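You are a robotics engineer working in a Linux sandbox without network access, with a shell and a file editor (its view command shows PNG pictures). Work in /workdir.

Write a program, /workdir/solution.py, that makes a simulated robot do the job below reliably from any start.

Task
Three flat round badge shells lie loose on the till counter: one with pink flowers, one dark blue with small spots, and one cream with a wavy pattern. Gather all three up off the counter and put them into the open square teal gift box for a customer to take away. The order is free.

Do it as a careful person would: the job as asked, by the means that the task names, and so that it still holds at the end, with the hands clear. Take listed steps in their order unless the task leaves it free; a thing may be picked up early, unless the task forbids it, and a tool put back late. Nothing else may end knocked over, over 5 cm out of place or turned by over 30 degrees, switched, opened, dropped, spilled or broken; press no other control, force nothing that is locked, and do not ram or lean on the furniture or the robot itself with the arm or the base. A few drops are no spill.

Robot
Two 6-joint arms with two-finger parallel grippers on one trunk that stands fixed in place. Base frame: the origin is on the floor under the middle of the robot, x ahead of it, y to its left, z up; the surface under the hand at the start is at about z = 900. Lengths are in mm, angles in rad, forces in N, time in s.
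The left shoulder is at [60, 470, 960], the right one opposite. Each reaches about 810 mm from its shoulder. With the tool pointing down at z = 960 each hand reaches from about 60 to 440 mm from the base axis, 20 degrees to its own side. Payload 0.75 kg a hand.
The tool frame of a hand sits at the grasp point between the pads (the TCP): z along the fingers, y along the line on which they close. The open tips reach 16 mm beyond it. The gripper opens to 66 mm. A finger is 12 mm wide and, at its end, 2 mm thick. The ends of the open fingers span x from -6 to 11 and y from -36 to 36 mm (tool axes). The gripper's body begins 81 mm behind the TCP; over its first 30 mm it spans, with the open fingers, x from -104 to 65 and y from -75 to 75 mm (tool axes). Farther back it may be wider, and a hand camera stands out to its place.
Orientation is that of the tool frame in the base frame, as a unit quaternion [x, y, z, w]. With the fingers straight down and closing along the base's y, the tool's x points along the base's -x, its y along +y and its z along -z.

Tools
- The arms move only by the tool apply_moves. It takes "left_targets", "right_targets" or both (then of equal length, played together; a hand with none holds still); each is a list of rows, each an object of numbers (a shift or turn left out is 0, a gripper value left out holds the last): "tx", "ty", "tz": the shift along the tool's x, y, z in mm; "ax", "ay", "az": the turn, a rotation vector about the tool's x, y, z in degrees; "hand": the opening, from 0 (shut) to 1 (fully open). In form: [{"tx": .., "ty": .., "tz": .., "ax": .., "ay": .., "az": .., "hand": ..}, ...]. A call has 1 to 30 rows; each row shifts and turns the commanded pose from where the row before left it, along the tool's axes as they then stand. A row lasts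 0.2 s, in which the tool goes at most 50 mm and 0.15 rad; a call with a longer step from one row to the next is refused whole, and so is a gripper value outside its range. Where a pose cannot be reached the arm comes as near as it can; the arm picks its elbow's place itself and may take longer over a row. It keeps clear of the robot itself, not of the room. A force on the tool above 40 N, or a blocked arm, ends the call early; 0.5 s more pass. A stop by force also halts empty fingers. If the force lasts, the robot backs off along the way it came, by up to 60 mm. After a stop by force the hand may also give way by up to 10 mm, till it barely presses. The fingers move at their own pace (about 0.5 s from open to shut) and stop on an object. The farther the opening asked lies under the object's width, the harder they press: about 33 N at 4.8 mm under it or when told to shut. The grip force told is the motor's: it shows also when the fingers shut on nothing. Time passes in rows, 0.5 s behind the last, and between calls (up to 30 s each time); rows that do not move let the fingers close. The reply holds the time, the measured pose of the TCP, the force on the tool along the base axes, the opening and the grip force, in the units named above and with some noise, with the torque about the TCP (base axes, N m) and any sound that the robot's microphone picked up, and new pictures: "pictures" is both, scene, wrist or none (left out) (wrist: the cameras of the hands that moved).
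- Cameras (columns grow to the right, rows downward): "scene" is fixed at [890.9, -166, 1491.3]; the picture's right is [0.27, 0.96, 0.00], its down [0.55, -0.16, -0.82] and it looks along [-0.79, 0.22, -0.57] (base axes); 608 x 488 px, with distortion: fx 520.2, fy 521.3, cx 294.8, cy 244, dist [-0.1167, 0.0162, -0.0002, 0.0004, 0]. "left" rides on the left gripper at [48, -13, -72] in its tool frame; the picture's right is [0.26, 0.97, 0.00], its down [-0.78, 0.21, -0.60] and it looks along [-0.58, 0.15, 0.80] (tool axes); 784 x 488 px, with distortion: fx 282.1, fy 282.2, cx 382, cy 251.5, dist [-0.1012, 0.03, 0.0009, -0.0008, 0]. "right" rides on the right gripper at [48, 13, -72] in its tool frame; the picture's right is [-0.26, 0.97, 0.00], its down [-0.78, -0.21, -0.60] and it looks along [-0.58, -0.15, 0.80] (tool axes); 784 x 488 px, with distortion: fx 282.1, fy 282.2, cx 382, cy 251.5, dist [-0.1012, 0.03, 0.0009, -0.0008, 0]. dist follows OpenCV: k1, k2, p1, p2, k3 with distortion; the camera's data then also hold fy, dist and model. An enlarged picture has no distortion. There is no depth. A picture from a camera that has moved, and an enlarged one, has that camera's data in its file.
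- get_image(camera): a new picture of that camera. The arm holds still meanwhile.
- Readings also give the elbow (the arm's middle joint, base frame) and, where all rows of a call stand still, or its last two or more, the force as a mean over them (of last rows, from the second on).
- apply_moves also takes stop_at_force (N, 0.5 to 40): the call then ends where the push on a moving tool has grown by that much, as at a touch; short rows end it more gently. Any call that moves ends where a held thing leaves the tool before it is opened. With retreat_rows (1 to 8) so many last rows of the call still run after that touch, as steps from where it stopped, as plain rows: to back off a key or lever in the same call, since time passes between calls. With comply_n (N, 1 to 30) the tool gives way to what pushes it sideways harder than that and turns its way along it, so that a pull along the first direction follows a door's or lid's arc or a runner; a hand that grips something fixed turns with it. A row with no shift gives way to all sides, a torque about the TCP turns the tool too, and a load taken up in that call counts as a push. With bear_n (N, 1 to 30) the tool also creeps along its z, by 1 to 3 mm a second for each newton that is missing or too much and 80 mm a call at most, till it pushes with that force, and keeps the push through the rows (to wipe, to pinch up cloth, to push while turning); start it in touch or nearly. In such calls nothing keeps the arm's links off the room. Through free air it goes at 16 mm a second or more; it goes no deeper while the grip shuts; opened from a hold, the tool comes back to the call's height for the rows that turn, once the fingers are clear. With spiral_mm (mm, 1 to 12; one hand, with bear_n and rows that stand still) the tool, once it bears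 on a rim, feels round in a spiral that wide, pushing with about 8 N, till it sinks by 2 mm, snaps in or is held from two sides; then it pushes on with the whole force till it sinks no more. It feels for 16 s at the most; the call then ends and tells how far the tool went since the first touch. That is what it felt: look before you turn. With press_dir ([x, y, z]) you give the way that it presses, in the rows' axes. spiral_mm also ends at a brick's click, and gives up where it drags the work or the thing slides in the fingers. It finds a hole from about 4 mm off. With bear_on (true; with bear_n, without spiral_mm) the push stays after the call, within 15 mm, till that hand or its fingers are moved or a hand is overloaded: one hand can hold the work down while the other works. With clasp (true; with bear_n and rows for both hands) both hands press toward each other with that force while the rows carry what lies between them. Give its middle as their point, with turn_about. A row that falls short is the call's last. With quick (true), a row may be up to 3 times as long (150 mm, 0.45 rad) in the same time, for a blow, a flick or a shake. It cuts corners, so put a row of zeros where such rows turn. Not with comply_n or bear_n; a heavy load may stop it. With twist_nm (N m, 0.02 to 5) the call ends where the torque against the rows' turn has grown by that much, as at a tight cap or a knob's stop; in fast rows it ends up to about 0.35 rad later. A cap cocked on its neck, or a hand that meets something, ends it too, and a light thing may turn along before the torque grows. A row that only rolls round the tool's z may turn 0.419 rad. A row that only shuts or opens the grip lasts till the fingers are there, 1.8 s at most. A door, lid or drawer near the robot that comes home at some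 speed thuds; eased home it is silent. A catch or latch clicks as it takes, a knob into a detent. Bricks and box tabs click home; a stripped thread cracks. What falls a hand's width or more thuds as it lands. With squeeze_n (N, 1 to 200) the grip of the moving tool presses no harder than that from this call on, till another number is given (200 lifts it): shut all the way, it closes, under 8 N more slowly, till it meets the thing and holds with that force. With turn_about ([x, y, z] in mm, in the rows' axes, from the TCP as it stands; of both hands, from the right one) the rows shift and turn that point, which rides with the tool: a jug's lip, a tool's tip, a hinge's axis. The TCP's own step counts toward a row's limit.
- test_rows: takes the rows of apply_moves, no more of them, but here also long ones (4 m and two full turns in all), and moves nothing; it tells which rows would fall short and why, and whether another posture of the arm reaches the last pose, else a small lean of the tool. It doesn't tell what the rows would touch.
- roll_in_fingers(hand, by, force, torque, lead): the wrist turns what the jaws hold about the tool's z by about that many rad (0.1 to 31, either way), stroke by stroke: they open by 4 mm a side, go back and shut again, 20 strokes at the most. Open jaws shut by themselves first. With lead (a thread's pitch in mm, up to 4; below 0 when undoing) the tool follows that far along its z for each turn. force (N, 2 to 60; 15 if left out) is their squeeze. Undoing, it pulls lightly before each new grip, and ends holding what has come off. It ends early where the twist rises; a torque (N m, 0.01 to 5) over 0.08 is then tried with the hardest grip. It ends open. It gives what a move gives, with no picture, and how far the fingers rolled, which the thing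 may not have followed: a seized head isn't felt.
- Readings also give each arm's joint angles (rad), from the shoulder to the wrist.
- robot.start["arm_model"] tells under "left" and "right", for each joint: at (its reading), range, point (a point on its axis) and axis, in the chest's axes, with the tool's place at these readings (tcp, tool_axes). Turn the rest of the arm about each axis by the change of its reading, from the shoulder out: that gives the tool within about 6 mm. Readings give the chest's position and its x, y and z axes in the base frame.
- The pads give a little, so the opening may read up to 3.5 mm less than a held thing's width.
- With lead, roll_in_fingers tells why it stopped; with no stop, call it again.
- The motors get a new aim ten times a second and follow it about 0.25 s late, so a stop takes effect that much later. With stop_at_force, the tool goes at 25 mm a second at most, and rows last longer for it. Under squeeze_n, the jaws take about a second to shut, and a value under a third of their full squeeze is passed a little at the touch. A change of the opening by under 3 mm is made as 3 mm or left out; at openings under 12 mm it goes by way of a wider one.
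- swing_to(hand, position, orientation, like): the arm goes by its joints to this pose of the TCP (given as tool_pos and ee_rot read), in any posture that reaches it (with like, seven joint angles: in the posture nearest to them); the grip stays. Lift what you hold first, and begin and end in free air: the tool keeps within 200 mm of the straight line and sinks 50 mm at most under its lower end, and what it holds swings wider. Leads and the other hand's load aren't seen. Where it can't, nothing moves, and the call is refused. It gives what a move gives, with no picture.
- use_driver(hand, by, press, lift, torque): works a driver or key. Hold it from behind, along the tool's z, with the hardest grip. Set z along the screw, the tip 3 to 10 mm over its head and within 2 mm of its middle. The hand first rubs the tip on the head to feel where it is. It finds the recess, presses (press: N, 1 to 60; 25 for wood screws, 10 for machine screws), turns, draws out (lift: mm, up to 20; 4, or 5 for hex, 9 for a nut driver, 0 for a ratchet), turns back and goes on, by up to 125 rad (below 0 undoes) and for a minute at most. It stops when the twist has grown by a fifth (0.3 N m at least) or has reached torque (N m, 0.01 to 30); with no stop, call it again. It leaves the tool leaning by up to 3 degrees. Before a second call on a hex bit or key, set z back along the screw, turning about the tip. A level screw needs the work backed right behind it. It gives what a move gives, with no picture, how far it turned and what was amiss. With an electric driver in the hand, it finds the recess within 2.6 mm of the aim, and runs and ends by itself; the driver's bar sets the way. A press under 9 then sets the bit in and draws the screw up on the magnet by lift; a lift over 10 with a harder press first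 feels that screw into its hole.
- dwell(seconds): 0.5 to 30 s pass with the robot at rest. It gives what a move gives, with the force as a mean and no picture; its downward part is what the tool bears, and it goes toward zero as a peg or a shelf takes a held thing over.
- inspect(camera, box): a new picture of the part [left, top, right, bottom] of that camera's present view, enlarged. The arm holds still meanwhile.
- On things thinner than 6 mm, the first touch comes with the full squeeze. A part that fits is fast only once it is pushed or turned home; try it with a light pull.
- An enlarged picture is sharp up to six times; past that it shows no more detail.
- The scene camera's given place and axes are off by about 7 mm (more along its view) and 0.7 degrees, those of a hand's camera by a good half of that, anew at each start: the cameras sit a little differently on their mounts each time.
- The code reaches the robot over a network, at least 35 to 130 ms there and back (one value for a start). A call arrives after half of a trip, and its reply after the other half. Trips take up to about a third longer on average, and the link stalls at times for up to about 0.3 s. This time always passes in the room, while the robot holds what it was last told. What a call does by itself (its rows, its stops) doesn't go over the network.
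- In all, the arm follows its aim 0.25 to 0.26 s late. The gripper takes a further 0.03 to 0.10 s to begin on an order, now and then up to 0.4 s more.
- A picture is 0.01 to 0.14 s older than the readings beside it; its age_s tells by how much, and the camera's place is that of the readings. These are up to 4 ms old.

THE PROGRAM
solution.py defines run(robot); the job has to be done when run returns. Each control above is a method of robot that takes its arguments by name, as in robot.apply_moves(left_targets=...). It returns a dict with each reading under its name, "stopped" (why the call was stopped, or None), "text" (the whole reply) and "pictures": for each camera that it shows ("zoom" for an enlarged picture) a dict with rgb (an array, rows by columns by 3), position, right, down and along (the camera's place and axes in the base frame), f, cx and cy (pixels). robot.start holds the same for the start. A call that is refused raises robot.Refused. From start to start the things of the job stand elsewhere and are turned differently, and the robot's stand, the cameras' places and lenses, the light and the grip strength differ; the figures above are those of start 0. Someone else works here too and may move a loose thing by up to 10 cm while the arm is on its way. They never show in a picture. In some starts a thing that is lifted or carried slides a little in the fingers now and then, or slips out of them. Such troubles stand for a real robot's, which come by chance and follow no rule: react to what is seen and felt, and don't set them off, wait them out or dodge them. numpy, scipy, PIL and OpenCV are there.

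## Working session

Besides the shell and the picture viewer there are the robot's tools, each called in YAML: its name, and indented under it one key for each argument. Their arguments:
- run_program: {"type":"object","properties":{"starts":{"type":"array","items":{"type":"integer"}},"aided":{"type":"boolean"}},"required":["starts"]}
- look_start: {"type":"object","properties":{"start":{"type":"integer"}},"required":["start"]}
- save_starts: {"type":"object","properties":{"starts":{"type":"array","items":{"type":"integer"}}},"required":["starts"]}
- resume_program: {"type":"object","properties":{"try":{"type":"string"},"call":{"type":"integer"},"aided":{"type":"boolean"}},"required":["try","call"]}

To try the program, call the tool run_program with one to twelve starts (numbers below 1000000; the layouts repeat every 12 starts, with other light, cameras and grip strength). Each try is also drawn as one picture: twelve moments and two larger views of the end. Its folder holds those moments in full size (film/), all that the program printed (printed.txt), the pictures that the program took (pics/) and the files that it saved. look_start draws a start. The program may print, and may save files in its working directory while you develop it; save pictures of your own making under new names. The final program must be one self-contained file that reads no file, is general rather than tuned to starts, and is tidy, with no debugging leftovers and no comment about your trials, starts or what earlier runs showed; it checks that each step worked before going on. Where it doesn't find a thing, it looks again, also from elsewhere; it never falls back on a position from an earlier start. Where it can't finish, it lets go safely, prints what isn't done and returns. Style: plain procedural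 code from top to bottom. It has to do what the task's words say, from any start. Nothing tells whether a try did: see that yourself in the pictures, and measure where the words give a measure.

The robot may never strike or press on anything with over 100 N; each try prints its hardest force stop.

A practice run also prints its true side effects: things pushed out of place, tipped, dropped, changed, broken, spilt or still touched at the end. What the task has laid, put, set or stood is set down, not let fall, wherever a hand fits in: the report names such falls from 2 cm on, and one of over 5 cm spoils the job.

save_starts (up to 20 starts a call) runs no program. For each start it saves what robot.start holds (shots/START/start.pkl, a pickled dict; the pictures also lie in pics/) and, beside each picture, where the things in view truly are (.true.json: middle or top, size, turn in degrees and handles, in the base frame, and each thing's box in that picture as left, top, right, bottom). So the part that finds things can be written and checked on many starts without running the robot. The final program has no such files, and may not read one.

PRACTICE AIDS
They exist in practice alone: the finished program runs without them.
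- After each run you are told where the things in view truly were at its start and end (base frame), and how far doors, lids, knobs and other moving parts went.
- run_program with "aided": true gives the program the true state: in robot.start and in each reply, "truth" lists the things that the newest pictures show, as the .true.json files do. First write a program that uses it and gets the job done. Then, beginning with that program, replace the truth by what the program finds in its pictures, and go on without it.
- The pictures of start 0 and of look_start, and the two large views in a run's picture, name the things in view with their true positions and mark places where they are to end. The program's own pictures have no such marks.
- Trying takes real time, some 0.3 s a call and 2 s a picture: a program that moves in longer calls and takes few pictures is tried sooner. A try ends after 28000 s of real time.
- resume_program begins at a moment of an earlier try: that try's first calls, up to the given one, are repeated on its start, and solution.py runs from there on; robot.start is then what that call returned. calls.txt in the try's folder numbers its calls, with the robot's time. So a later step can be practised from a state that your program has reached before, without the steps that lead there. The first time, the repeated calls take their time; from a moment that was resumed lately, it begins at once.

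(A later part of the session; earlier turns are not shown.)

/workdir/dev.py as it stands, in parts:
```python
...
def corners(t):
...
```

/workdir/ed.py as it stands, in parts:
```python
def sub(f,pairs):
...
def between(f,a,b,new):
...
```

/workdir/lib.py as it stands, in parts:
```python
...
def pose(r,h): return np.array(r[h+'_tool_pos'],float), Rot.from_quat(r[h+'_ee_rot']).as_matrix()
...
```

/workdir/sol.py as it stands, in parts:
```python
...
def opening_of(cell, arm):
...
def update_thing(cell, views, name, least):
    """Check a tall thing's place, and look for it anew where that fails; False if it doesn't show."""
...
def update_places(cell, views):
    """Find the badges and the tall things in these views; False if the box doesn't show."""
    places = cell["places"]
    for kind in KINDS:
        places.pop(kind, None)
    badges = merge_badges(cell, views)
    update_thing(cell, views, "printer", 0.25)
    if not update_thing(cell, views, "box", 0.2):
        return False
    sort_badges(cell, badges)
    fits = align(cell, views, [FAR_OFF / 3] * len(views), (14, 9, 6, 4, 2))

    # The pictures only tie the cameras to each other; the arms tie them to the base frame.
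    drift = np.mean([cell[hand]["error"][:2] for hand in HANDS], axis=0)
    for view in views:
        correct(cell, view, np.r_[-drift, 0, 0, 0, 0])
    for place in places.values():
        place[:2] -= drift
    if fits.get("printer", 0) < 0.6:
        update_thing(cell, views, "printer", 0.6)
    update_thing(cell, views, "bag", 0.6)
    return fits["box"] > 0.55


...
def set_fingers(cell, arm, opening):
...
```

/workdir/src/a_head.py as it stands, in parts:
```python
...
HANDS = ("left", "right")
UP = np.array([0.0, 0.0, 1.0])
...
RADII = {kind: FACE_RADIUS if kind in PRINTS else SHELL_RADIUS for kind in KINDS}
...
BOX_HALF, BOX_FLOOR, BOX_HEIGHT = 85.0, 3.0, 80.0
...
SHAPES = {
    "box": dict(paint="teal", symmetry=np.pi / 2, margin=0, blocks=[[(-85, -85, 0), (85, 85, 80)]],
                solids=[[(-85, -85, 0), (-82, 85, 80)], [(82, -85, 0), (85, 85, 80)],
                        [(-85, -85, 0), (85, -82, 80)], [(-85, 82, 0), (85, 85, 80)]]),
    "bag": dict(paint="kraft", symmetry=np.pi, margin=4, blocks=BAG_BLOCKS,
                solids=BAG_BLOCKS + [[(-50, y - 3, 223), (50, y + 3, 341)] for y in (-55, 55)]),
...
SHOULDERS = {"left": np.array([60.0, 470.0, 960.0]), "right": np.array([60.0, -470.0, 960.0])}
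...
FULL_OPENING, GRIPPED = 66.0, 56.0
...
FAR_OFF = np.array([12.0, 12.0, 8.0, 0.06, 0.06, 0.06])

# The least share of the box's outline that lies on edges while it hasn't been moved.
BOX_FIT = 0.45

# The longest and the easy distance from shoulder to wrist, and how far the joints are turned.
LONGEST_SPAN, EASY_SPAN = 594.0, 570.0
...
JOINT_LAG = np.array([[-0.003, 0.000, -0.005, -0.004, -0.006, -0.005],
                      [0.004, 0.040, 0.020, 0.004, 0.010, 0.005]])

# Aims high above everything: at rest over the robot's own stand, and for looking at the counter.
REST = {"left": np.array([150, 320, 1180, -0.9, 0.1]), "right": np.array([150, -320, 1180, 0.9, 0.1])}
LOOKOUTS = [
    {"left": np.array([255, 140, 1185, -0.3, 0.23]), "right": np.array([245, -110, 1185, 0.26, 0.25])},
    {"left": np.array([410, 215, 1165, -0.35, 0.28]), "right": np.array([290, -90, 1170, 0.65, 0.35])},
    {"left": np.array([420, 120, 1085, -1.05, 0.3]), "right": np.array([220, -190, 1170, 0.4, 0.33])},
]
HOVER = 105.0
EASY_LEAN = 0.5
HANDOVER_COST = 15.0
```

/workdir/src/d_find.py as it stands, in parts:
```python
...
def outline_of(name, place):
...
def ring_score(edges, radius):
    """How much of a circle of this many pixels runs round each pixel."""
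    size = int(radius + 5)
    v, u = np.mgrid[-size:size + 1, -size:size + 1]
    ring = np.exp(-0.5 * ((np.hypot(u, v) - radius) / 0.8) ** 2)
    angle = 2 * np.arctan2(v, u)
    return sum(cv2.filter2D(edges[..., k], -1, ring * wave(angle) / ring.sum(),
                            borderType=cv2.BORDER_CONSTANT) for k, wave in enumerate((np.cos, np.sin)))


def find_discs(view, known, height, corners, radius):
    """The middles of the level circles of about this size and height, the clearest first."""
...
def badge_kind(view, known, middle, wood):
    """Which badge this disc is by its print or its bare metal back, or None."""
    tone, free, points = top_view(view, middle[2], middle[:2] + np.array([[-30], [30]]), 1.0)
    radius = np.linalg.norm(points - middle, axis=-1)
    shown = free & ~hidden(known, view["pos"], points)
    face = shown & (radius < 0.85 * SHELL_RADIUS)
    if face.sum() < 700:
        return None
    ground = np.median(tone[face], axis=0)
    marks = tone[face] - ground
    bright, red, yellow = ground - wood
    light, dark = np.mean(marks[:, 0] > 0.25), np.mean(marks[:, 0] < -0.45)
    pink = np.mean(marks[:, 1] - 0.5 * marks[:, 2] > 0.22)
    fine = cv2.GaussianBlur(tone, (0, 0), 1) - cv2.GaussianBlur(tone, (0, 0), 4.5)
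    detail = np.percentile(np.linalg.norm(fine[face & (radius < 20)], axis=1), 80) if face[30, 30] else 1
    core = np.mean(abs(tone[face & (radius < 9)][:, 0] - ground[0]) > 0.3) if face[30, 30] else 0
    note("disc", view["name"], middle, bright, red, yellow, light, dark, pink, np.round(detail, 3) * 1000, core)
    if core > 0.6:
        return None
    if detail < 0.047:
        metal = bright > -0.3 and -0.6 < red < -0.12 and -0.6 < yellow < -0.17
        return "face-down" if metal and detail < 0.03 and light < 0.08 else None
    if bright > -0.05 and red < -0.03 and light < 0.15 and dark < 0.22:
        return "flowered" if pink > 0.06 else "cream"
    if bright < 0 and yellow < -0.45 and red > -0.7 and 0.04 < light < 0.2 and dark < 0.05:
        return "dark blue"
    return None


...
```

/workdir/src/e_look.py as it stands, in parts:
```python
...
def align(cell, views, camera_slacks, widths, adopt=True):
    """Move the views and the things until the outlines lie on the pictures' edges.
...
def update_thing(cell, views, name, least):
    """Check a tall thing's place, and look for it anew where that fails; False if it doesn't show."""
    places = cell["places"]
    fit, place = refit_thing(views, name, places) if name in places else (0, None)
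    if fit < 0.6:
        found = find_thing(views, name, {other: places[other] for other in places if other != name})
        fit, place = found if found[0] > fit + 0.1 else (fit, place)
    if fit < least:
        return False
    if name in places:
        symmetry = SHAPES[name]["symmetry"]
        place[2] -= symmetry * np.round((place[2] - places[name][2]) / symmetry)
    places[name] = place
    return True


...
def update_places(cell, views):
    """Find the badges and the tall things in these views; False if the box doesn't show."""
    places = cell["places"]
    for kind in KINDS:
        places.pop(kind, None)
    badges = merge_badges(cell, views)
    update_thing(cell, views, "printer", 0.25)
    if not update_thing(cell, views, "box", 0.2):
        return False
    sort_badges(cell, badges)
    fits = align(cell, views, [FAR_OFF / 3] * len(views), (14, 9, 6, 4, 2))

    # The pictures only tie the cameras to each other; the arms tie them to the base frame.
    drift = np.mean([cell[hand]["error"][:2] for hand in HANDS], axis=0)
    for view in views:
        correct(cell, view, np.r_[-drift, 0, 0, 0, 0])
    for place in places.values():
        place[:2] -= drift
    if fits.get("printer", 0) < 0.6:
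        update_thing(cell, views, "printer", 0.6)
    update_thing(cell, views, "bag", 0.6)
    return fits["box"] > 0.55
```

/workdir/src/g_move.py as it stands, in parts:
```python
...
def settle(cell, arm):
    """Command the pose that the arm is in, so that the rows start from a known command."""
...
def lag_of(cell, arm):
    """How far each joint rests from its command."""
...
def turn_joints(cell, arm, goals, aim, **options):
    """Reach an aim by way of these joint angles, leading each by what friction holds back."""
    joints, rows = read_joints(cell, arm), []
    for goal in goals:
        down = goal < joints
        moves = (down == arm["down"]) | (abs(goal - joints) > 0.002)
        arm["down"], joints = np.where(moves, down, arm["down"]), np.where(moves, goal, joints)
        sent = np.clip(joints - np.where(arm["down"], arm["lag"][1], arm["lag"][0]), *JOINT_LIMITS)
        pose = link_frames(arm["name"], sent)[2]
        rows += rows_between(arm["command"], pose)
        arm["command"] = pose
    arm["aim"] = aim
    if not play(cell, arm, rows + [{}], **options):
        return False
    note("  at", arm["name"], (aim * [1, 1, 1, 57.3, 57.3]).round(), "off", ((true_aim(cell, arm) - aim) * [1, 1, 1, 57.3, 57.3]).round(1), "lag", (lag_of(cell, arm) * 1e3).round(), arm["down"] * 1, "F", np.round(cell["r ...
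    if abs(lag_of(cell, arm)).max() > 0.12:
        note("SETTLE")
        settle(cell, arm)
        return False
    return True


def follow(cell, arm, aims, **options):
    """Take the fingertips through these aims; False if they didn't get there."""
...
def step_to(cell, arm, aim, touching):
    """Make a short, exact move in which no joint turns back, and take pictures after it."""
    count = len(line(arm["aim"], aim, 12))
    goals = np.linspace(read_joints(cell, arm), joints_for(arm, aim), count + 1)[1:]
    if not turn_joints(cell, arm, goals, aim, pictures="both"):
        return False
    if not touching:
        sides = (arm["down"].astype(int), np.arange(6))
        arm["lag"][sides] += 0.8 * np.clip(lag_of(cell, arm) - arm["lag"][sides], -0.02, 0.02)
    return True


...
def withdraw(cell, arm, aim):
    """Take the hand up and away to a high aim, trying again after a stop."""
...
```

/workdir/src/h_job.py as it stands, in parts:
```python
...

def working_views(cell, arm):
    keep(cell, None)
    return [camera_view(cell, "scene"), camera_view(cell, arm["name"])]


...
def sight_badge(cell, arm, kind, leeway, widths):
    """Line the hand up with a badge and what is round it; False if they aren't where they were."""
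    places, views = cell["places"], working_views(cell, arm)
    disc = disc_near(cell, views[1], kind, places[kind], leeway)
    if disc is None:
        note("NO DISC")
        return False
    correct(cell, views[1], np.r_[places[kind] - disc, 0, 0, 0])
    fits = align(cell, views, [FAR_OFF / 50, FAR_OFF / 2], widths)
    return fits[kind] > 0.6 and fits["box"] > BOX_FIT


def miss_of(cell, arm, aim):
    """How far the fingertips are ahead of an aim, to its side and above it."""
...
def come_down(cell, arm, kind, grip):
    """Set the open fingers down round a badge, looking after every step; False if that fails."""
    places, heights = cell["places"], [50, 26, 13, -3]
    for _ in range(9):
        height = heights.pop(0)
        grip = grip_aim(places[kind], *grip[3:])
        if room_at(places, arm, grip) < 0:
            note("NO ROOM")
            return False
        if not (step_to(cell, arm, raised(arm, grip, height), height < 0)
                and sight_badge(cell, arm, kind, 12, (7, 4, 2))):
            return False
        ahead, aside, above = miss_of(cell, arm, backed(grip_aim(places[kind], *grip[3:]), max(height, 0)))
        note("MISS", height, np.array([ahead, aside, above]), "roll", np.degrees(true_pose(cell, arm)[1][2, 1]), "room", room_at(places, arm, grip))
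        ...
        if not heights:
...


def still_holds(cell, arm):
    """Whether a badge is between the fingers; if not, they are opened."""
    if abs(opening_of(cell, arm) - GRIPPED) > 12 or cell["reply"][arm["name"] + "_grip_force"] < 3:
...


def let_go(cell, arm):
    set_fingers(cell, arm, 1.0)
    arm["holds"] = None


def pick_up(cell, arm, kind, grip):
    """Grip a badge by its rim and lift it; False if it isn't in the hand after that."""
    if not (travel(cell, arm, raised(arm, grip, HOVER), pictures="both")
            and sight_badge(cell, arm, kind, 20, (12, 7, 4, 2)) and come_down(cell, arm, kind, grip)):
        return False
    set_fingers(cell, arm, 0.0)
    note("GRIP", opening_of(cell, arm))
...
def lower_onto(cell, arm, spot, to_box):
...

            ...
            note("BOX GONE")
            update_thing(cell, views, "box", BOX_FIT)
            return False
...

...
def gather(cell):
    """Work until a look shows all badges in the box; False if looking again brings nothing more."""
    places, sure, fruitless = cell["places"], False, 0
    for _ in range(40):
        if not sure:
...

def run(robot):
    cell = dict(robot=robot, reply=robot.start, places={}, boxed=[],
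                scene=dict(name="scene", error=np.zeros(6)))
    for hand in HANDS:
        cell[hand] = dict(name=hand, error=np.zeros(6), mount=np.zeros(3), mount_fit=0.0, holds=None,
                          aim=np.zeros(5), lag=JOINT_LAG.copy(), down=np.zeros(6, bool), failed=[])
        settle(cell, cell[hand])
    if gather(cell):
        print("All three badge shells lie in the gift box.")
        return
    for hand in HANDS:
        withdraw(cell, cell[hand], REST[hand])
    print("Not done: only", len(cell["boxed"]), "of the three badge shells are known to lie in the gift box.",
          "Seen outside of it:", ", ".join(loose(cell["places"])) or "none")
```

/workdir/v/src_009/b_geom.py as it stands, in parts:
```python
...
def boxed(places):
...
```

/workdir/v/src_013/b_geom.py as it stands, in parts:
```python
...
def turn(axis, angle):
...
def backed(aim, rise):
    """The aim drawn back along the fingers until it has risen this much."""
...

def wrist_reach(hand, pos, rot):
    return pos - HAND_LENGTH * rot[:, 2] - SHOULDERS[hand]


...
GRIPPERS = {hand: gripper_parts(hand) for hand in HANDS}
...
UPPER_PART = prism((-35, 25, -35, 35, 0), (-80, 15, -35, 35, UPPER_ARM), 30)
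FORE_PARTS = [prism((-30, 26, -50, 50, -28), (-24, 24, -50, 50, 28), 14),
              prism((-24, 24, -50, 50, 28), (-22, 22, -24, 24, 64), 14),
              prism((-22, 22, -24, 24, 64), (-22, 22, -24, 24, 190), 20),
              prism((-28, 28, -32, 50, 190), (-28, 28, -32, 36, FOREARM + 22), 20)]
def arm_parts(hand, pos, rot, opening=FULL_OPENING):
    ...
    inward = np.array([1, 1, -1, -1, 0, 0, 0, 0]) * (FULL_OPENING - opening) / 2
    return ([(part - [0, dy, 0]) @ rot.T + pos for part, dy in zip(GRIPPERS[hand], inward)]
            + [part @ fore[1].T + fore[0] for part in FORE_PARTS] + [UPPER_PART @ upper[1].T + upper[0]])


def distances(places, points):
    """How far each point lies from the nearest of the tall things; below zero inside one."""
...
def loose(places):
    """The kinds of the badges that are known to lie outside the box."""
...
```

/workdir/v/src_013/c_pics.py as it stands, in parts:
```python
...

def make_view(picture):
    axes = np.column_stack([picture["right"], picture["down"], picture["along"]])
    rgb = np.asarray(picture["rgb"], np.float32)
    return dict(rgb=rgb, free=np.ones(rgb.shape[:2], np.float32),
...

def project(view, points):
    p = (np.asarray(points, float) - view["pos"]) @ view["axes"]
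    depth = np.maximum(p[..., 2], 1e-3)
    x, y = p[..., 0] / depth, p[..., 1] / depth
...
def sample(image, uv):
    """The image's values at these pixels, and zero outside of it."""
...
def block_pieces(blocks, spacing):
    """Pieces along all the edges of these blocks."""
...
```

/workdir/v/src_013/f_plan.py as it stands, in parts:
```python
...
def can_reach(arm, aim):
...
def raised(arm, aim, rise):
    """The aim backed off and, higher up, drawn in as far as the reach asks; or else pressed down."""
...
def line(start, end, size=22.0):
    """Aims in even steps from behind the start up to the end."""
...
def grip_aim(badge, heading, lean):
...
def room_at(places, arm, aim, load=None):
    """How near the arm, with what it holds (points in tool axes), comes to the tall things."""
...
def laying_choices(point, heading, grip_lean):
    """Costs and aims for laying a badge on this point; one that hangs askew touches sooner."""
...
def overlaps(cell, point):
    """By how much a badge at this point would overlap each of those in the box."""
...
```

run_program:
  starts: [112,114]

```text
start 112: the program ran to its end; ended at 297 s after 116 calls; force stops 0; side effects: none; picture: runs/016_start112/film.png
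truly, at the start (base frame, mm): badge blank middle [267.0, 74.0, 903.0], turned 164.0 degrees; open gift box middle [323.0, -131.0, 940.0], turned -24.0 degrees; badge blank middle [390.0, 60.0, 903.0], turned -90.0 degrees; badge blank middle [470.0, 40.0, 903.0], turned -90.0 degrees; paper carrier bag middle [380.0, -320.0, 1016.0]; order card middle [300.0, 260.0, 900.0], turned -90.0 degrees; receipt printer lid middle [545.0, 205.0, 1004.0], turned to -0.0 degrees (shut 0.0, open 95.0); pen middle [520.0, -200.0, 905.0], turned -78.0 degrees; receipt printer middle [493.0, 170.0, 939.0], turned -90.0 degrees; gift card middle [264.0, 420.0, 930.0], turned -90.0 degrees; gift card middle [287.0, 420.0, 930.0], turned -90.0 degrees; gift card holder middle [275.0, 420.0, 911.0], turned -90.0 degrees; card terminal middle [430.0, 420.0, 935.0], turned -90.0 degrees
truly, at the end (base frame, mm): badge blank middle [336.0, -93.0, 907.0], turned -175.0 degrees; open gift box middle [323.0, -129.0, 940.0], turned -24.0 degrees; badge blank middle [306.0, -162.0, 907.0], turned -19.0 degrees; badge blank middle [353.0, -143.0, 913.0], turned -148.0 degrees; paper carrier bag middle [380.0, -320.0, 1016.0]; order card middle [300.0, 260.0, 900.0], turned -90.0 degrees; receipt printer lid middle [545.0, 205.0, 1004.0], turned to -0.0 degrees (shut 0.0, open 95.0); gift card middle [264.0, 420.0, 930.0], turned -90.0 degrees; gift card middle [287.0, 420.0, 930.0], turned -90.0 degrees; receipt printer middle [493.0, 170.0, 939.0], turned -90.0 degrees; gift card holder middle [275.0, 420.0, 911.0], turned -90.0 degrees; pen middle [520.0, -200.0, 905.0], turned -78.0 degrees; card terminal middle [430.0, 420.0, 935.0], turned -90.0 degrees
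truly, parts that move: receipt printer lid turns from 0 (shut) to 95 (open) degrees: -0 at the start, -0 to -0 on the way, -0 at the end; till rolls drawer slides from 0 (shut) to 390 (open) mm: 0 at the start, 0 to 0 on the way, 0 at the end; string drawer slides from 0 (shut) to 390 (open) mm: 0 at the start, 0 to 0 on the way, 0 at the end
All three badge shells lie in the gift box.

start 114: the program ran to its end; ended at 203 s after 78 calls; force stops 1, the hardest at 40 N; side effects: none; picture: runs/016_start114/film.png
truly, at the start (base frame, mm): badge blank middle [352.0, -15.0, 903.0], turned 8.0 degrees; open gift box middle [299.0, -154.0, 940.0], turned -94.0 degrees; badge blank middle [390.0, 60.0, 903.0], turned -90.0 degrees; badge blank middle [473.0, -52.0, 903.0], turned 110.0 degrees; gift card middle [287.0, 420.0, 930.0], turned -90.0 degrees; gift card middle [264.0, 420.0, 930.0], turned -90.0 degrees; gift card holder middle [275.0, 420.0, 911.0], turned -90.0 degrees; till cash key middle [350.0, 700.0, 1046.0], slid to -0.0 (shut 0.0, open 5.0); card terminal middle [430.0, 420.0, 935.0], turned -90.0 degrees; paper carrier bag middle [380.0, -320.0, 1016.0]; till no sale key middle [445.0, 700.0, 1046.0], slid to -0.0 (shut 0.0, open 5.0); till card key middle [350.0, 770.0, 1046.0], slid to -0.0 (shut 0.0, open 5.0); order card middle [300.0, 260.0, 900.0], turned -90.0 degrees; till void key middle [445.0, 770.0, 1046.0], slid to -0.0 (shut 0.0, open 5.0); pen middle [520.0, -200.0, 905.0], turned -78.0 degrees; receipt printer lid middle [545.0, 205.0, 1004.0], turned to -0.0 degrees (shut 0.0, open 95.0)
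truly, at the end (base frame, mm): badge blank middle [339.0, -152.0, 912.0], turned -88.0 degrees; open gift box middle [299.0, -153.0, 940.0], turned -94.0 degrees; badge blank middle [300.0, -117.0, 907.0], turned -67.0 degrees; badge blank middle [297.0, -185.0, 907.0], turned -170.0 degrees; order card middle [300.0, 260.0, 900.0], turned -90.0 degrees; paper carrier bag middle [380.0, -320.0, 1016.0]; receipt printer lid middle [545.0, 205.0, 1004.0], turned to -0.0 degrees (shut 0.0, open 95.0); gift card middle [264.0, 420.0, 930.0], turned -90.0 degrees; gift card middle [287.0, 420.0, 930.0], turned -90.0 degrees; receipt printer middle [493.0, 170.0, 939.0], turned -90.0 degrees; gift card holder middle [275.0, 420.0, 911.0], turned -90.0 degrees; pen middle [520.0, -200.0, 905.0], turned -78.0 degrees; card terminal middle [430.0, 420.0, 935.0], turned -90.0 degrees
truly, parts that move: till cash key slides from 0 (shut) to 5 (open) mm: -0 at the start, -0 to -0 on the way, -0 at the end; till no sale key slides from 0 (shut) to 5 (open) mm: -0 at the start, -0 to -0 on the way, -0 at the end; till card key slides from 0 (shut) to 5 (open) mm: -0 at the start, -0 to -0 on the way, -0 at the end; till void key slides from 0 (shut) to 5 (open) mm: -0 at the start, -0 to -0 on the way, -0 at the end; receipt printer lid turns from 0 (shut) to 95 (open) degrees: -0 at the start, -0 to -0 on the way, -0 at the end; till rolls drawer slides from 0 (shut) to 390 (open) mm: 0 at the start, 0 to 0 on the way, 0 at the end; string drawer slides from 0 (shut) to 390 (open) mm: 0 at the start, 0 to 0 on the way, 0 at the end
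All three badge shells lie in the gift box.
```

```bash
cd /workdir && for d in runs/016_*; do echo "== $d"; grep -n -E "^(JOB|FORCED|BOX|STOPPED|NOT HELD|NO |SETTLE|SPOT|DOWN|LAID|SURVEY)" $d/notes.txt | sed -E "s/(SURVEY \w+ [0-9]+).*'box': (\[[^]]*\]).*/\1 \2/" | cut -c1-150; done
```

```text
== runs/016_start112
42:SURVEY True 8 [327.6, -134.29, 1.15]
53:JOB flowered right [271.15  72.53 900.87  68.74  10.  ] True
83:FORCED PUT BACK
121:SURVEY True 7 [327.8, -134.82, 1.15]
132:JOB flowered right [270.49  75.28 901.29  46.41  15.  ] True
162:FORCED BOX [ 326.37 -136.58    1.14] (-14, 10, 0)
163:SPOT True [327.45 -93.66 905.39  65.39  10.  ]
182:DOWN [ 1.11 -0.43  3.01] [36.21  0.    5.39]
186:LAID [ 340.18 -100.86  908.  ] [337.53 -97.92 908.  ]
193:JOB dark blue right [392.92  57.61 901.71  57.75  20.  ] True
221:FORCED BOX [ 322.58 -132.65    1.14] (0, 35, 0)
222:SPOT True [ 308.91 -127.69  909.07   65.52    0.  ]
227:BOX GONE
232:SPOT True [ 308.91 -127.69  909.07   65.52    0.  ]
237:BOX GONE
242:SPOT True [ 308.91 -127.69  909.07   65.52    0.  ]
247:BOX GONE
252:SPOT True [ 308.91 -127.69  909.07   65.52    0.  ]
257:BOX GONE
264:STOPPED stopped in row 11 (right hand): the force on the tool changed by as much as was asked; the commanded pose now lies on the row's line, as f
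298:SURVEY True 20 [327.94, -135.05, 1.15]
306:JOB dark blue right [393.83  51.05 901.71  34.89  20.  ] True
336:FORCED BOX [ 327.27 -135.21    1.15] (50, -55, 0.3)
337:SPOT True [ 380.27 -166.45  918.03   82.81   -5.  ]
339:STOPPED stopped in row 7 (right hand): the held thing left the tool; the commanded pose is now the measured one
340:NOT HELD 0.0 25.9
373:SURVEY True 19 [327.94, -134.77, 1.15]
383:JOB dark blue right [396.31  53.54 902.11  12.37  25.  ] True
413:FORCED BOX [ 328.88 -137.05    1.15] (-14, 10, 0)
414:SPOT True [ 301.29 -157.12  910.59   65.68    0.  ]
433:DOWN [ 0.67 -0.22 -0.52] [-33.     0.    10.59]
437:LAID [ 314.54 -165.74  908.  ] [ 311.81 -166.55  908.  ]
443:JOB cream right [478.46  36.19 902.87  35.48  35.  ] True
471:FORCED BOX [ 328.79 -130.51    1.16] (0, 35, 0)
472:SPOT True [338.79 -72.76 916.27  66.29  20.  ]
477:BOX GONE
482:SPOT True [ 361.62 -145.09  916.27  -23.69   20.  ]
501:DOWN [-0.74 -0.27 -2.04] [ -0.   -36.85  16.27]
505:LAID [ 361.19 -144.71  915.  ] [ 359.68 -144.91  915.  ]
542:SURVEY True 50 [330.45, -132.36, 1.16]
== runs/016_start114
41:SURVEY True 26 [306.44, -165.97, -0.06]
54:JOB dark blue right [396.23  49.69 902.11  57.1   25.  ] True
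84:FORCED PUT BACK
89:STOPPED stopped in row 11 (right hand): the force on the tool changed by as much as was asked; the commanded pose now lies on the row's line, as fa
120:SURVEY True 24 [306.31, -166.39, -0.06]
132:JOB dark blue right [388.9   38.94 901.71  57.13  20.  ] True
162:FORCED BOX [ 307.31 -159.8    -0.06] (-14, 10, 0)
163:SPOT True [ 295.67 -113.67  906.91   86.28   10.  ]
182:DOWN [ 0.27 -0.59  4.36] [-0.   36.21  6.91]
186:LAID [ 306.65 -128.31  908.  ] [ 304.73 -127.1   908.  ]
196:JOB cream right [478.01 -61.15 901.71   6.92  20.  ] True
224:FORCED BOX [ 304.77 -161.92   -0.06] (0, 35, 0)
225:SPOT True [ 302.88 -159.86  909.07   86.73    0.  ]
244:DOWN [-0.67 -0.4  -0.16] [ -0.   -33.     9.07]
248:LAID [ 301.59 -197.93  908.  ] [ 301.49 -195.77  908.  ]
254:JOB flowered right [355.35 -26.89 900.44  93.83  -5.  ] True
281:STOPPED stopped in row 6 (right hand): the force on the tool passed its limit at 40 N (the readings are from after the stop); the commanded pose i
282:FORCED BOX [ 304.53 -163.29   -0.06] (50, -55, 0.3)
283:SPOT True [ 346.03 -183.36  910.44  103.69   -5.  ]
288:BOX GONE
293:SPOT True [ 340.59 -164.09  911.52   -3.63    0.  ]
312:DOWN [2.79 0.46 0.39] [36.   -0.   11.52]
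316:LAID [ 343.44 -166.56  915.  ] [ 346.49 -163.53  915.  ]
342:SURVEY True 77 [307.58, -165.73, -0.06]
```

```bash
cd /workdir && sed -n 222,242p runs/016_start112/notes.txt | cut -c1-330; echo ...; sed -n 472,483p runs/016_start112/notes.txt | cut -c1-330; echo; sed -n 254,293p runs/016_start114/notes.txt | grep -v -E "^(kept|discs)" | cut -c1-260
```

```text
SPOT True [ 308.91 -127.69  909.07   65.52    0.  ]
route 11 top 1045.0 room 27.32 True
  at right [ 309. -128. 1034.   66.    0.] off [ 3.4  2.4  4.6 -0.   0.7] lag [  2.  46. -12.  -2.  16.   7.] [1 1 0 1 1 1] F [14. 18.  6.] t 130.6
kept 27
align right [ 6.2 -5.3 -1.1  0.1  1.  -0.4] [0.63 0.61] | box 0.17 [243 130] [11.6 -5.9  1. ]; prin 0.80 [119 102] [-0.6  0.5 -0.3]; crea 0.96 [90 60] [-0.3  0.4  0. ];
BOX GONE
refit box [ 323.51 -101.51    1.22] 0.14 70 [0.65 0.33]
thing box [[326.0, -129.0, 1.12, 1.57], [326.0, -117.0, -0.19, 1.3], [275.0, -108.0, 1.25, 0.97], [353.0, -132.0, 0.72, 0.85], [302.0, -132.0, 0.75, 0.85], [371.0, -150.0, 1.18, 0.81], [335.0, -99.0, 0.4, 0.77], [332.0, -96.0, 1.43, 0.76]]
refit box [ 323.38 -129.42    1.16] 0.35 125 [0.48 0.23]
refit box [ 325.15 -114.22   -0.25] 0.2 104 [0.6  0.27]
SPOT True [ 308.91 -127.69  909.07   65.52    0.  ]
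route 1 top 1034.07 room 40.37 True
  at right [ 309. -128. 1034.   66.    0.] off [ 3.3  2.2  4.7 -0.   0.7] lag [  3.  45. -11.  -4.  16.   6.] [1 1 0 0 1 1] F [11. 16.  6.] t 132.8
kept 28
align right [ 7.  -6.8 -1.   0.2  1.1 -0.4] [0.64 0.62] | box 0.25 [241 114] [  8.2 -16.3   1. ]; prin 0.78 [119 102] [ 0.3  0.2 -0.4]; crea 0.96 [90 60] [ 0.6  0.  -0. ];
BOX GONE
refit box [324.51 -96.69   1.17] 0.14 63 [0.65 0.35]
thing box [[326.0, -126.0, 1.15, 1.57], [326.0, -117.0, -0.19, 1.3], [275.0, -108.0, 1.25, 0.99], [302.0, -132.0, 0.75, 0.87], [353.0, -132.0, 0.72, 0.85], [371.0, -150.0, 1.2, 0.82], [341.0, -87.0, 0.23, 0.78], [332.0, -93.0, 1.5, 0.75]]
refit box [ 324.41 -127.01    1.16] 0.44 128 [0.49 0.24]
refit box [ 325.15 -114.24   -0.24] 0.19 96 [0.6  0.27]
SPOT True [ 308.91 -127.69  909.07   65.52    0.  ]
...
SPOT True [338.79 -72.76 916.27  66.29  20.  ]
route 10 top 1045.0 room 15.46 True
  at right [ 320. -114. 1041.   66.   20.] off [ 0.4 -1.1  1.8 -0.2  0.6] lag [  1. -20.  -1.  -2.   2.   1.] [1 0 0 0 1 1] F [0. 2. 7.] t 267.5
kept 57
align right [ 6.  -8.1 -0.3  0.3  0.3 -0.8] [0.61 0.72] | box 0.32 [224  89] [13.3 -4.6 -0.6]; prin 0.82 [120  74] [-0.4  0.   0.1];
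BOX GONE
refit box [333.95 -98.66   1.17] 0.21 95 [0.6  0.23]
thing box [[329.0, -126.0, 1.15, 1.5], [329.0, -114.0, -0.22, 1.3], [302.0, -132.0, 0.79, 0.94], [350.0, -117.0, 1.53, 0.87], [269.0, -102.0, 1.17, 0.8], [350.0, -84.0, 1.0, 0.8], [212.0, -84.0, 1.23, 0.73], [371.0, -150.0, 1.04, 0.69]]
refit box [ 327.88 -130.28    1.16] 0.63 160 [0.48 0.2 ]
refit box [ 329.89 -113.53   -0.24] 0.24 94 [0.59 0.23]
SPOT True [ 361.62 -145.09  916.27  -23.69   20.  ]
route 16 top 1041.27 room 46.87 True

JOB flowered right [355.35 -26.89 900.44  93.83  -5.  ] True
route 8 top 1004.85 room 23.87 True
  at right [ 336.  -48. 1004.   94.   -5.] off [ 0.6 -1.3  0.4 -0.5 -0.4] lag [ -6. -29.  12.   7.   3.   1.] [0 0 1 1 0 1] F [-17. -28. -12.] t 155.1
align right [ 3.4  3.2 -2.6 -0.3  0.8 -0.3] [0.89 0.86] | box 0.91 [160  79] [ 0.9  1.5 -0.3]; prin 0.74 [85 44] [ 0.4  0.1 -0.2]; flow 0.94 [90 90] [1.3 1.  0. ];
  at right [351. -30. 950.  94.  -5.] off [-0.1 -0.3 -4.1 -0.2 -0.4] lag [ -2. -32.  10.   6.   2.   1.] [1 0 0 1 1 1] F [-6. -9. -0.] t 157.6
align right [-0.9  0.2 -1.4  1.1 -1.   0.2] [0.89 0.88] | box 0.85 [103  51] [0.4 0.1 0.2]; prin 0.83 [85 41] [0.4 0.6 0.2]; flow 0.96 [90 90] [-0.  1.  0.];
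MISS 50 [-8.65  7.2  -5.9 ] roll -1.3 room 11.44
  at right [356. -23. 926.  94.  -5.] off [ 0.1 -1.4 -0.2 -0.1 -0.3] lag [ -2. -37.  29.   6.  -8.   2.] [1 0 1 0 0 1] F [-18. -28.  -6.] t 159.6
align right [ 1.   0.8 -1.  -0.4  0.1  0.2] [0.9  0.96] | box 0.83 [91 29] [ 0.   0.1 -0. ]; prin 0.91 [85 34] [ 0.3 -0.3  0.5]; flow 0.95 [72 90] [0.9 0.2 0. ];
MISS 26 [-1.67  0.38 -1.09] roll -0.05 room 11.64
  at right [357. -23. 913.  94.  -5.] off [-0.2  1.2  6.2 -0.7  0.3] lag [ -0.  24. -14.   6.  18.   0.] [1 1 0 0 1 0] F [20. 35.  5.] t 161.3
align right [ 0.3 -0.   0.5  0.1  0.   0.1] [0.89 0.97] | box 0.79 [92 21] [ 0.1  0.3 -0. ]; prin 0.89 [85 35] [-0.1  0.3 -0.4]; flow 0.95 [62 90] [0.4 0.2 0. ];
MISS 13 [ 1.67 -0.48  6.68] roll -0.29 room 11.64
  at right [358. -24. 897.  94.  -5.] off [ 0.5 -0.3  1.5 -0.2  0.4] lag [-2. 15.  3.  8.  6.  4.] [1 1 0 0 1 1] F [20. 32.  3.] t 163.1
align right [ 0.1 -1.5  0.1  0.4  0.2  0.2] [0.85 0.93] | box 0.77 [109  16] [-0.1 -1.1  0. ]; prin 0.81 [85 24] [-0.2 -0.7 -0.3]; flow 0.97 [37 75] [ 0.1 -1.4  0. ];
MISS -3 [ 0.14 -0.87 -1.45] roll 0.03 room 11.64
GRIP 55.9
STOPPED stopped in row 6 (right hand): the force on the tool passed its limit at 40 N (the readings are from after the stop); the commanded pose is now the measured one
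FORCED BOX [ 304.53 -163.29   -0.06] (50, -55, 0.3)
SPOT True [ 346.03 -183.36  910.44  103.69   -5.  ]
route 13 top 1045.0 room 31.76 True
  at right [ 343. -173. 1035.  104.   -5.] off [ 2.   3.5 -5.9  0.1  0.2] lag [ 2. 31.  0.  7. -9.  7.] [1 1 0 1 1 1] F [15. 19.  8.] t 170.9
align right [-3.9  3.9 -0.7 -0.9 -0.7 -1.4] [0.62 0.48] | box 0.39 [160  52] [-6.3 18.2 -0.2]; prin 0.79 [85 41] [ 1.  -1.7 -0. ];
BOX GONE
refit box [ 351.05 -204.72    0.22] 0.32 74 [0.43 0.14]
thing box [[305.0, -159.0, 1.53, 1.9], [305.0, -162.0, -0.06, 1.9], [302.0, -210.0, 1.53, 1.27], [302.0, -216.0, -0.16, 1.25], [308.0, -111.0, 1.4, 1.11], [293.0, -276.0, 1.43, 1.09], [293.0, -276.0, -0.12, 1.06], [284.0, -138.0, 0.26, 1.04]]
refit box [ 304.66 -161.81    1.51] 0.73 227 [0.6  0.23]
refit box [ 304.66 -161.82   -0.06] 0.73 226 [0.6  0.23]
SPOT True [ 340.59 -164.09  911.52   -3.63    0.  ]
```

```bash
cd /workdir && python - <<'E'
from ed import *
sub('src/h_job.py',[
('update_thing(cell, views, "box", BOX_FIT)','update_thing(cell, views, "box", 0.2)'),
('''def still_holds(cell, arm):
''','''def let_go(cell, arm):
    """Open the fingers, again if a stop has halted them."""
    for _ in range(3):
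        set_fingers(cell, arm, 1.0)
        if opening_of(cell, arm) > FULL_OPENING - 3:
            break
    arm["holds"] = None


def still_holds(cell, arm):
'''),
('''def let_go(cell, arm):
    set_fingers(cell, arm, 1.0)
    arm["holds"] = None


''',''),
])
E
cat > final.sh <<'E'
#!/bin/sh
cd /workdir && cat src/a_head.py src/[b-z]_*.py | grep -v -E '^\s*(note|keep)\(' > ${1:-final.py}
E
chmod +x final.sh && ./final.sh && python - <<'E'
import ast,re
s=open('/workdir/final.py').read(); t=ast.parse(s)
print(len(s.splitlines()),'lines')
names=[n.name for n in t.body if isinstance(n,ast.FunctionDef)]+[x.id for n in t.body if isinstance(n,ast.Assign) for tg in n.targets for x in ast.walk(tg) if isinstance(x,ast.Name)]
for n in names:
    if len(re.findall(r'\b'+n+r'\b',s))<2: print('unused',n)
for f in ast.walk(t):
    if isinstance(f,ast.FunctionDef):
        st={x.id for x in ast.walk(f) if isinstance(x,ast.Name) and isinstance(x.ctx,ast.Store)}|{a.arg for a in f.args.args}
        ld={x.id for x in ast.walk(f) if isinstance(x,ast.Name) and isinstance(x.ctx,ast.Load)}
        if st-ld-{'_'}: print('unused local',f.name,st-ld-{'_'})
for i,l in enumerate(s.splitlines(),1):
    if len(l)>100: print(i,len(l),l.strip())
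E
```

```text
1307 lines
unused run
71 102 REST = {"left": np.array([150, 320, 1180, -0.9, 0.1]), "right": np.array([150, -320, 1180, 0.9, 0.1])}
73 103 {"left": np.array([255, 140, 1185, -0.3, 0.23]), "right": np.array([245, -110, 1185, 0.26, 0.25])},
74 103 {"left": np.array([410, 215, 1165, -0.35, 0.28]), "right": np.array([290, -90, 1170, 0.65, 0.35])},
75 102 {"left": np.array([420, 120, 1085, -1.05, 0.3]), "right": np.array([220, -190, 1170, 0.4, 0.33])},
192 105 + [part @ fore[1].T + fore[0] for part in FORE_PARTS] + [UPPER_PART @ upper[1].T + upper[0]])
372 101 in_sight = np.array([sample(view["free"], each) > 0.99 for view, each in zip(views, uv)]) & shown
429 105 return np.vstack([block_pieces(SHAPES[name]["blocks"], 6), inside[inside[:, 0, 2] < BOX_HEIGHT - 8]])
436 103 """The share of an outline in sight that lies on edges; for the box, of its worse pair of sides."""
472 108 places = np.unique((np.vstack(groups)[:, None, :3] + step * around).reshape(-1, 3).round(4), axis=0)
484 103 borderType=cv2.BORDER_CONSTANT) for k, wave in enumerate((np.cos, np.sin)))
521 105 detail = np.percentile(np.linalg.norm(fine[face & (radius < 20)], axis=1), 80) if face[30, 30] else 1
676 103 pieces = np.vstack([outline_of(name, places[name] + move) for name, move in zip(names, moves)])
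693 102 """Check a tall thing's place, and look for it anew where that fails; False if it doesn't show."""
791 101 """The aim backed off and, higher up, drawn in as far as the reach asks; or else pressed down."""
809 110 return np.r_[point + turn("z", heading) @ [7 * lean * abs(lean), 0, 5 * abs(np.sin(lean))], heading, lean]
911 109 crowding = (36 - abs(ahead)) / 8 + sum(3 + each ** 2 / 300 for each in overlaps(cell, point) if each)
912 102 choices += [(cost + crowding, aim) for cost, aim in laying_choices(point, heading, grip_lean)]
924 103 spots = np.dstack([points, 3.0 * ndimage.distance_transform_edt(np.pad(votes > 0, 1))[1:-1, 1:-1]])
932 105 cramped = np.maximum(0, 90 - distances(cell["places"], points + 40 * UP)) + np.maximum(0, 70 - rooms)
948 103 nearer = cell[min(HANDS, key=lambda hand: np.linalg.norm(places["box"][:2] - SHOULDERS[hand][:2]))]
975 108 route = [aim for a, b in zip(corners, corners[1:]) if np.any(a != b) for aim in line(a, b)] or [end]
978 102 rooms = [room_at(places, arm, aim, load) if can_reach(arm, aim) else -10 for aim in route]
1026 104 cell["reply"] = robot.apply_moves(**targets, **(options if first + 30 >= len(rows) else {}))
1089 101 return follow(cell, arm, [raised(arm, arm["aim"], rise * k / 8) for k in range(1, 9)], **options)
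1130 104 discs = find_discs(view, cell["places"], point[2], point[:2] + np.array([[-70], [70]]), RADII[kind])
1161 107 ahead, aside, above = miss_of(cell, arm, backed(grip_aim(places[kind], *grip[3:]), max(height, 0)))
1192 102 and sight_badge(cell, arm, kind, 20, (12, 7, 4, 2)) and come_down(cell, arm, kind, grip)):
1212 112 if align(cell, views, [FAR_OFF / 50, FAR_OFF / 3], (12, 7, 4, 2), adopt=height >= 60)["box"] <= BOX_FIT:
1298 101 cell[hand] = dict(name=hand, error=np.zeros(6), mount=np.zeros(3), mount_fit=0.0, holds=None,
1306 110 print("Not done: only", len(cell["boxed"]), "of the three badge shells are known to lie in the gift box.",
```

```bash
cd /workdir && ./build.sh && python t29.py 24 27 30 33 | grep -v ' s$' > v/plan_before.txt; cp -r src v/src_016 && python - <<'E'
from ed import *
between('src/a_head.py','# The least share of the box','# The longest and the easy','''# The least share of an outline that lies on edges: for a clear match, for a box that hasn't
# been moved, and for a first guess from cameras that aren't lined up yet.
GOOD_FIT, BOX_FIT, ROUGH_FIT = 0.6, 0.45, 0.2

''')
between('src/a_head.py','# Aims high above everything',None,'''# Aims high above everything: at rest over the robot's own stand, and for looking at the counter.
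REST = {"left": np.array([150, 320, 1180, -0.9, 0.1]),
        "right": np.array([150, -320, 1180, 0.9, 0.1])}
LOOKOUTS = [{"left": np.array([255, 140, 1185, -0.3, 0.23]),
             "right": np.array([245, -110, 1185, 0.26, 0.25])},
            {"left": np.array([410, 215, 1165, -0.35, 0.28]),
             "right": np.array([290, -90, 1170, 0.65, 0.35])},
            {"left": np.array([420, 120, 1085, -1.05, 0.3]),
             "right": np.array([220, -190, 1170, 0.4, 0.33])}]

HOVER = 105.0  # the fingertips' height before they come down, clear of the box's rim
EASY_LEAN = 0.5  # leaning the fingers further than this costs more
HANDOVER_COST = 15.0
MOST_ROUNDS = 40
''')
sub('src/b_geom.py',[
('''    return ([(part - [0, dy, 0]) @ rot.T + pos for part, dy in zip(GRIPPERS[hand], inward)]
            + [part @ fore[1].T + fore[0] for part in FORE_PARTS] + [UPPER_PART @ upper[1].T + upper[0]])
''','''    return ([(part - [0, dy, 0]) @ rot.T + pos for part, dy in zip(GRIPPERS[hand], inward)]
            + [part @ fore[1].T + fore[0] for part in FORE_PARTS]
            + [UPPER_PART @ upper[1].T + upper[0]])
'''),
('''def wrist_reach(hand, pos, rot):
''','''def wrist_reach(hand, pos, rot):
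    """The way from the shoulder to the wrist for a tool pose."""
''')])
sub('src/c_pics.py',[
('''def make_view(picture):
''','''def make_view(picture):
    """A picture with its camera's data, and a mask of the pixels that are free to be used."""
'''),
('''def project(view, points):
''','''def project(view, points):
    """The pixels at which these points show."""
'''),
('''    in_sight = np.array([sample(view["free"], each) > 0.99 for view, each in zip(views, uv)]) & shown
''','''    in_sight = np.array([sample(view["free"], each) > 0.99 for view, each in zip(views, uv)])
    in_sight &= shown
''')])
sub('src/d_find.py',[
('''    return np.vstack([block_pieces(SHAPES[name]["blocks"], 6), inside[inside[:, 0, 2] < BOX_HEIGHT - 8]])
''','''    below_rim = inside[:, 0, 2] < BOX_HEIGHT - 8
    return np.vstack([block_pieces(SHAPES[name]["blocks"], 6), inside[below_rim]])
'''),
('''    """The share of an outline in sight that lies on edges; for the box, of its worse pair of sides."""
''','''    """The share of an outline in sight that lies on edges.

    For the box it is that of its worse pair of sides, as a shift along one pair doesn't show on
    that pair; sides that are hardly in sight get the benefit of the doubt.
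    """
'''),
('''        places = np.unique((np.vstack(groups)[:, None, :3] + step * around).reshape(-1, 3).round(4), axis=0)
''','''        places = (np.vstack(groups)[:, None, :3] + step * around).reshape(-1, 3)
        places = np.unique(places.round(4), axis=0)
'''),
('''    return sum(cv2.filter2D(edges[..., k], -1, ring * wave(angle) / ring.sum(),
                            borderType=cv2.BORDER_CONSTANT) for k, wave in enumerate((np.cos, np.sin)))
''','''    return sum(cv2.filter2D(edges[..., k], -1, ring * wave(angle) / ring.sum(),
                            borderType=cv2.BORDER_CONSTANT)
               for k, wave in enumerate((np.cos, np.sin)))
'''),
('''    ground = np.median(tone[face], axis=0)
''','''
    # The ground colour against the wood's, and the shares of light, dark and pink marks on it.
    ground = np.median(tone[face], axis=0)
'''),
('''    fine = cv2.GaussianBlur(tone, (0, 0), 1) - cv2.GaussianBlur(tone, (0, 0), 4.5)
    detail = np.percentile(np.linalg.norm(fine[face & (radius < 20)], axis=1), 80) if face[30, 30] else 1
    core = np.mean(abs(tone[face & (radius < 9)][:, 0] - ground[0]) > 0.3) if face[30, 30] else 0
''','''
    # A print has fine detail and the back has none; a roll of paper has a core.
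    detail, core = 1.0, 0.0
    if face[30, 30]:
        fine = cv2.GaussianBlur(tone, (0, 0), 1) - cv2.GaussianBlur(tone, (0, 0), 4.5)
        detail = np.percentile(np.linalg.norm(fine[face & (radius < 20)], axis=1), 80)
        core = np.mean(abs(tone[face & (radius < 9)][:, 0] - ground[0]) > 0.3)
''')])
sub('src/e_look.py',[
('''        pieces = np.vstack([outline_of(name, places[name] + move) for name, move in zip(names, moves)])
''','''        pieces = np.vstack([outline_of(name, places[name] + move)
                            for name, move in zip(names, moves)])
'''),
('''"""Check a tall thing's place, and look for it anew where that fails; False if it doesn't show."""''',
 '''"""Check a tall thing's place, or else look for it anew; False if it doesn't show."""'''),
('    if fit < 0.6:\n','    if fit < GOOD_FIT:\n'),
('update_thing(cell, views, "box", 0.2)','update_thing(cell, views, "box", ROUGH_FIT)'),
('update_thing(cell, views, "printer", 0.25)','update_thing(cell, views, "printer", ROUGH_FIT + 0.05)'),
('''    if fits.get("printer", 0) < 0.6:
        update_thing(cell, views, "printer", 0.6)
    update_thing(cell, views, "bag", 0.6)
    return fits["box"] > 0.55
''','''    if fits.get("printer", 0) < GOOD_FIT:
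        update_thing(cell, views, "printer", GOOD_FIT)
    update_thing(cell, views, "bag", GOOD_FIT)
    return fits["box"] > GOOD_FIT - 0.05
''')])
sub('src/f_plan.py',[
('''"""The aim backed off and, higher up, drawn in as far as the reach asks; or else pressed down."""''',
 '''"""The aim backed off, and drawn in where the reach asks; below zero, pressed down."""'''),
('''    return np.r_[point + turn("z", heading) @ [7 * lean * abs(lean), 0, 5 * abs(np.sin(lean))], heading, lean]
''','''    offset = [7 * lean * abs(lean), 0, 5 * abs(np.sin(lean))]
    return np.r_[point + turn("z", heading) @ offset, heading, lean]
'''),
('''        crowding = (36 - abs(ahead)) / 8 + sum(3 + each ** 2 / 300 for each in overlaps(cell, point) if each)
        choices += [(cost + crowding, aim) for cost, aim in laying_choices(point, heading, grip_lean)]
''','''        stacking = sum(3 + each ** 2 / 300 for each in overlaps(cell, point) if each)
        choices += [(cost + stacking + (36 - abs(ahead)) / 8, aim)
                    for cost, aim in laying_choices(point, heading, grip_lean)]
'''),
('''    spots = np.dstack([points, 3.0 * ndimage.distance_transform_edt(np.pad(votes > 0, 1))[1:-1, 1:-1]])
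    return spots[::7, ::7][spots[::7, ::7, 3] > 45]
''','''    rooms = 3.0 * ndimage.distance_transform_edt(np.pad(votes > 0, 1))[1:-1, 1:-1]
    spots = np.dstack([points, rooms])[::7, ::7]
    return spots[spots[..., 3] > 45]
'''),
('''    cramped = np.maximum(0, 90 - distances(cell["places"], points + 40 * UP)) + np.maximum(0, 70 - rooms)
''','''    cramped = (np.maximum(0, 90 - distances(cell["places"], points + 40 * UP))
               + np.maximum(0, 70 - rooms))
'''),
('''    nearer = cell[min(HANDS, key=lambda hand: np.linalg.norm(places["box"][:2] - SHOULDERS[hand][:2]))]
''','''    nearer = cell["left" if places["box"][1] > 0 else "right"]
'''),
('''        route = [aim for a, b in zip(corners, corners[1:]) if np.any(a != b) for aim in line(a, b)] or [end]
''','''        legs = [line(a, b) for a, b in zip(corners, corners[1:]) if np.any(a != b)]
        route = sum(legs, []) or [end]
'''),
('''            rooms = [room_at(places, arm, aim, load) if can_reach(arm, aim) else -10 for aim in route]
''','''            rooms = [room_at(places, arm, aim, load) if can_reach(arm, aim) else -10
                     for aim in route]
''')])
sub('src/g_move.py',[
('''        try:
            cell["reply"] = robot.apply_moves(**targets, **(options if first + 30 >= len(rows) else {}))
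''','''        is_last = first + 30 >= len(rows)
        try:
            cell["reply"] = robot.apply_moves(**targets, **(options if is_last else {}))
'''),
('''    return follow(cell, arm, [raised(arm, arm["aim"], rise * k / 8) for k in range(1, 9)], **options)
''','''    aims = [raised(arm, arm["aim"], rise * k / 8) for k in range(1, 9)]
    return follow(cell, arm, aims, **options)
'''),
('''    if abs(lag_of(cell, arm)).max() > 0.12:
''','''    if abs(lag_of(cell, arm)).max() > 0.12:  # far more than friction: the arm was held up
'''),
('''    """Make a short, exact move in which no joint turns back, and take pictures after it."""
''','''    """Make a short, exact move in which no joint turns back, and take pictures after it.

    In free air, the move also shows how far friction holds each joint back.
    """
''')])
sub('src/h_job.py',[
('''    discs = find_discs(view, cell["places"], point[2], point[:2] + np.array([[-70], [70]]), RADII[kind])
''','''    corners = point[:2] + np.array([[-70], [70]])
    discs = find_discs(view, cell["places"], point[2], corners, RADII[kind])
'''),
('return fits[kind] > 0.6 and','return fits[kind] > GOOD_FIT and'),
('''    """Set the open fingers down round a badge, looking after every step; False if that fails."""
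''','''    """Set the open fingers down round a badge, looking after every step; False if that fails.

    A step is repeated while the fingers are off the badge's middle, and the last one goes a
    little deeper until the tips are on the counter.
    """
'''),
('''        ahead, aside, above = miss_of(cell, arm, backed(grip_aim(places[kind], *grip[3:]), max(height, 0)))
''','''        wanted = backed(grip_aim(places[kind], *grip[3:]), max(height, 0))
        ahead, aside, above = miss_of(cell, arm, wanted)
'''),
('''            and sight_badge(cell, arm, kind, 20, (12, 7, 4, 2)) and come_down(cell, arm, kind, grip)):
''','''            and sight_badge(cell, arm, kind, 20, (12, 7, 4, 2))
            and come_down(cell, arm, kind, grip)):
'''),
('''        if align(cell, views, [FAR_OFF / 50, FAR_OFF / 3], (12, 7, 4, 2), adopt=height >= 60)["box"] <= BOX_FIT:
''','''        fits = align(cell, views, [FAR_OFF / 50, FAR_OFF / 3], (12, 7, 4, 2), adopt=height >= 60)
        if fits["box"] <= BOX_FIT:
'''),
('update_thing(cell, views, "box", 0.2)','update_thing(cell, views, "box", ROUGH_FIT)'),
('for _ in range(40):','for _ in range(MOST_ROUNDS):'),
('''def working_views(cell, arm):
''','''def working_views(cell, arm):
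    """The views of the scene camera and of this hand's own in the last reply."""
''')])
between('src/h_job.py','def run(robot):',None,'''def run(robot):
    # All that is known: the places of the things, the badges in the box as (kind, place in the
    # box), and the error of each camera. An arm also has its last aim and its joints' friction.
    cell = dict(robot=robot, reply=robot.start, places={}, boxed=[],
                scene=dict(name="scene", error=np.zeros(6)))
    for hand in HANDS:
        cell[hand] = dict(name=hand, error=np.zeros(6), mount=np.zeros(3), mount_fit=0.0,
                          aim=np.zeros(5), lag=JOINT_LAG.copy(), down=np.zeros(6, bool),
                          holds=None, failed=[])
        settle(cell, cell[hand])
    if gather(cell):
        print("All three badge shells lie in the gift box.")
        return
    for hand in HANDS:
        withdraw(cell, cell[hand], REST[hand])
    print("Not done: only", len(cell["boxed"]), "of the three badge shells are known to be boxed.")
    print("Seen outside of the gift box:", ", ".join(loose(cell["places"])) or "none")
''')
E
./build.sh && python t29.py 24 27 30 33 | grep -v ' s$' > v/plan_after.txt; diff v/plan_before.txt v/plan_after.txt && echo same plans; python t37.py runs/016_* runs/013_start106; ./final.sh; awk 'length>100{print FILENAME": "NR}' final.py; grep -n -i -E "note\(|keep\(|pickle|open\(|start [0-9]|trial" final.py
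```

```text
same plans
11 surveys
```

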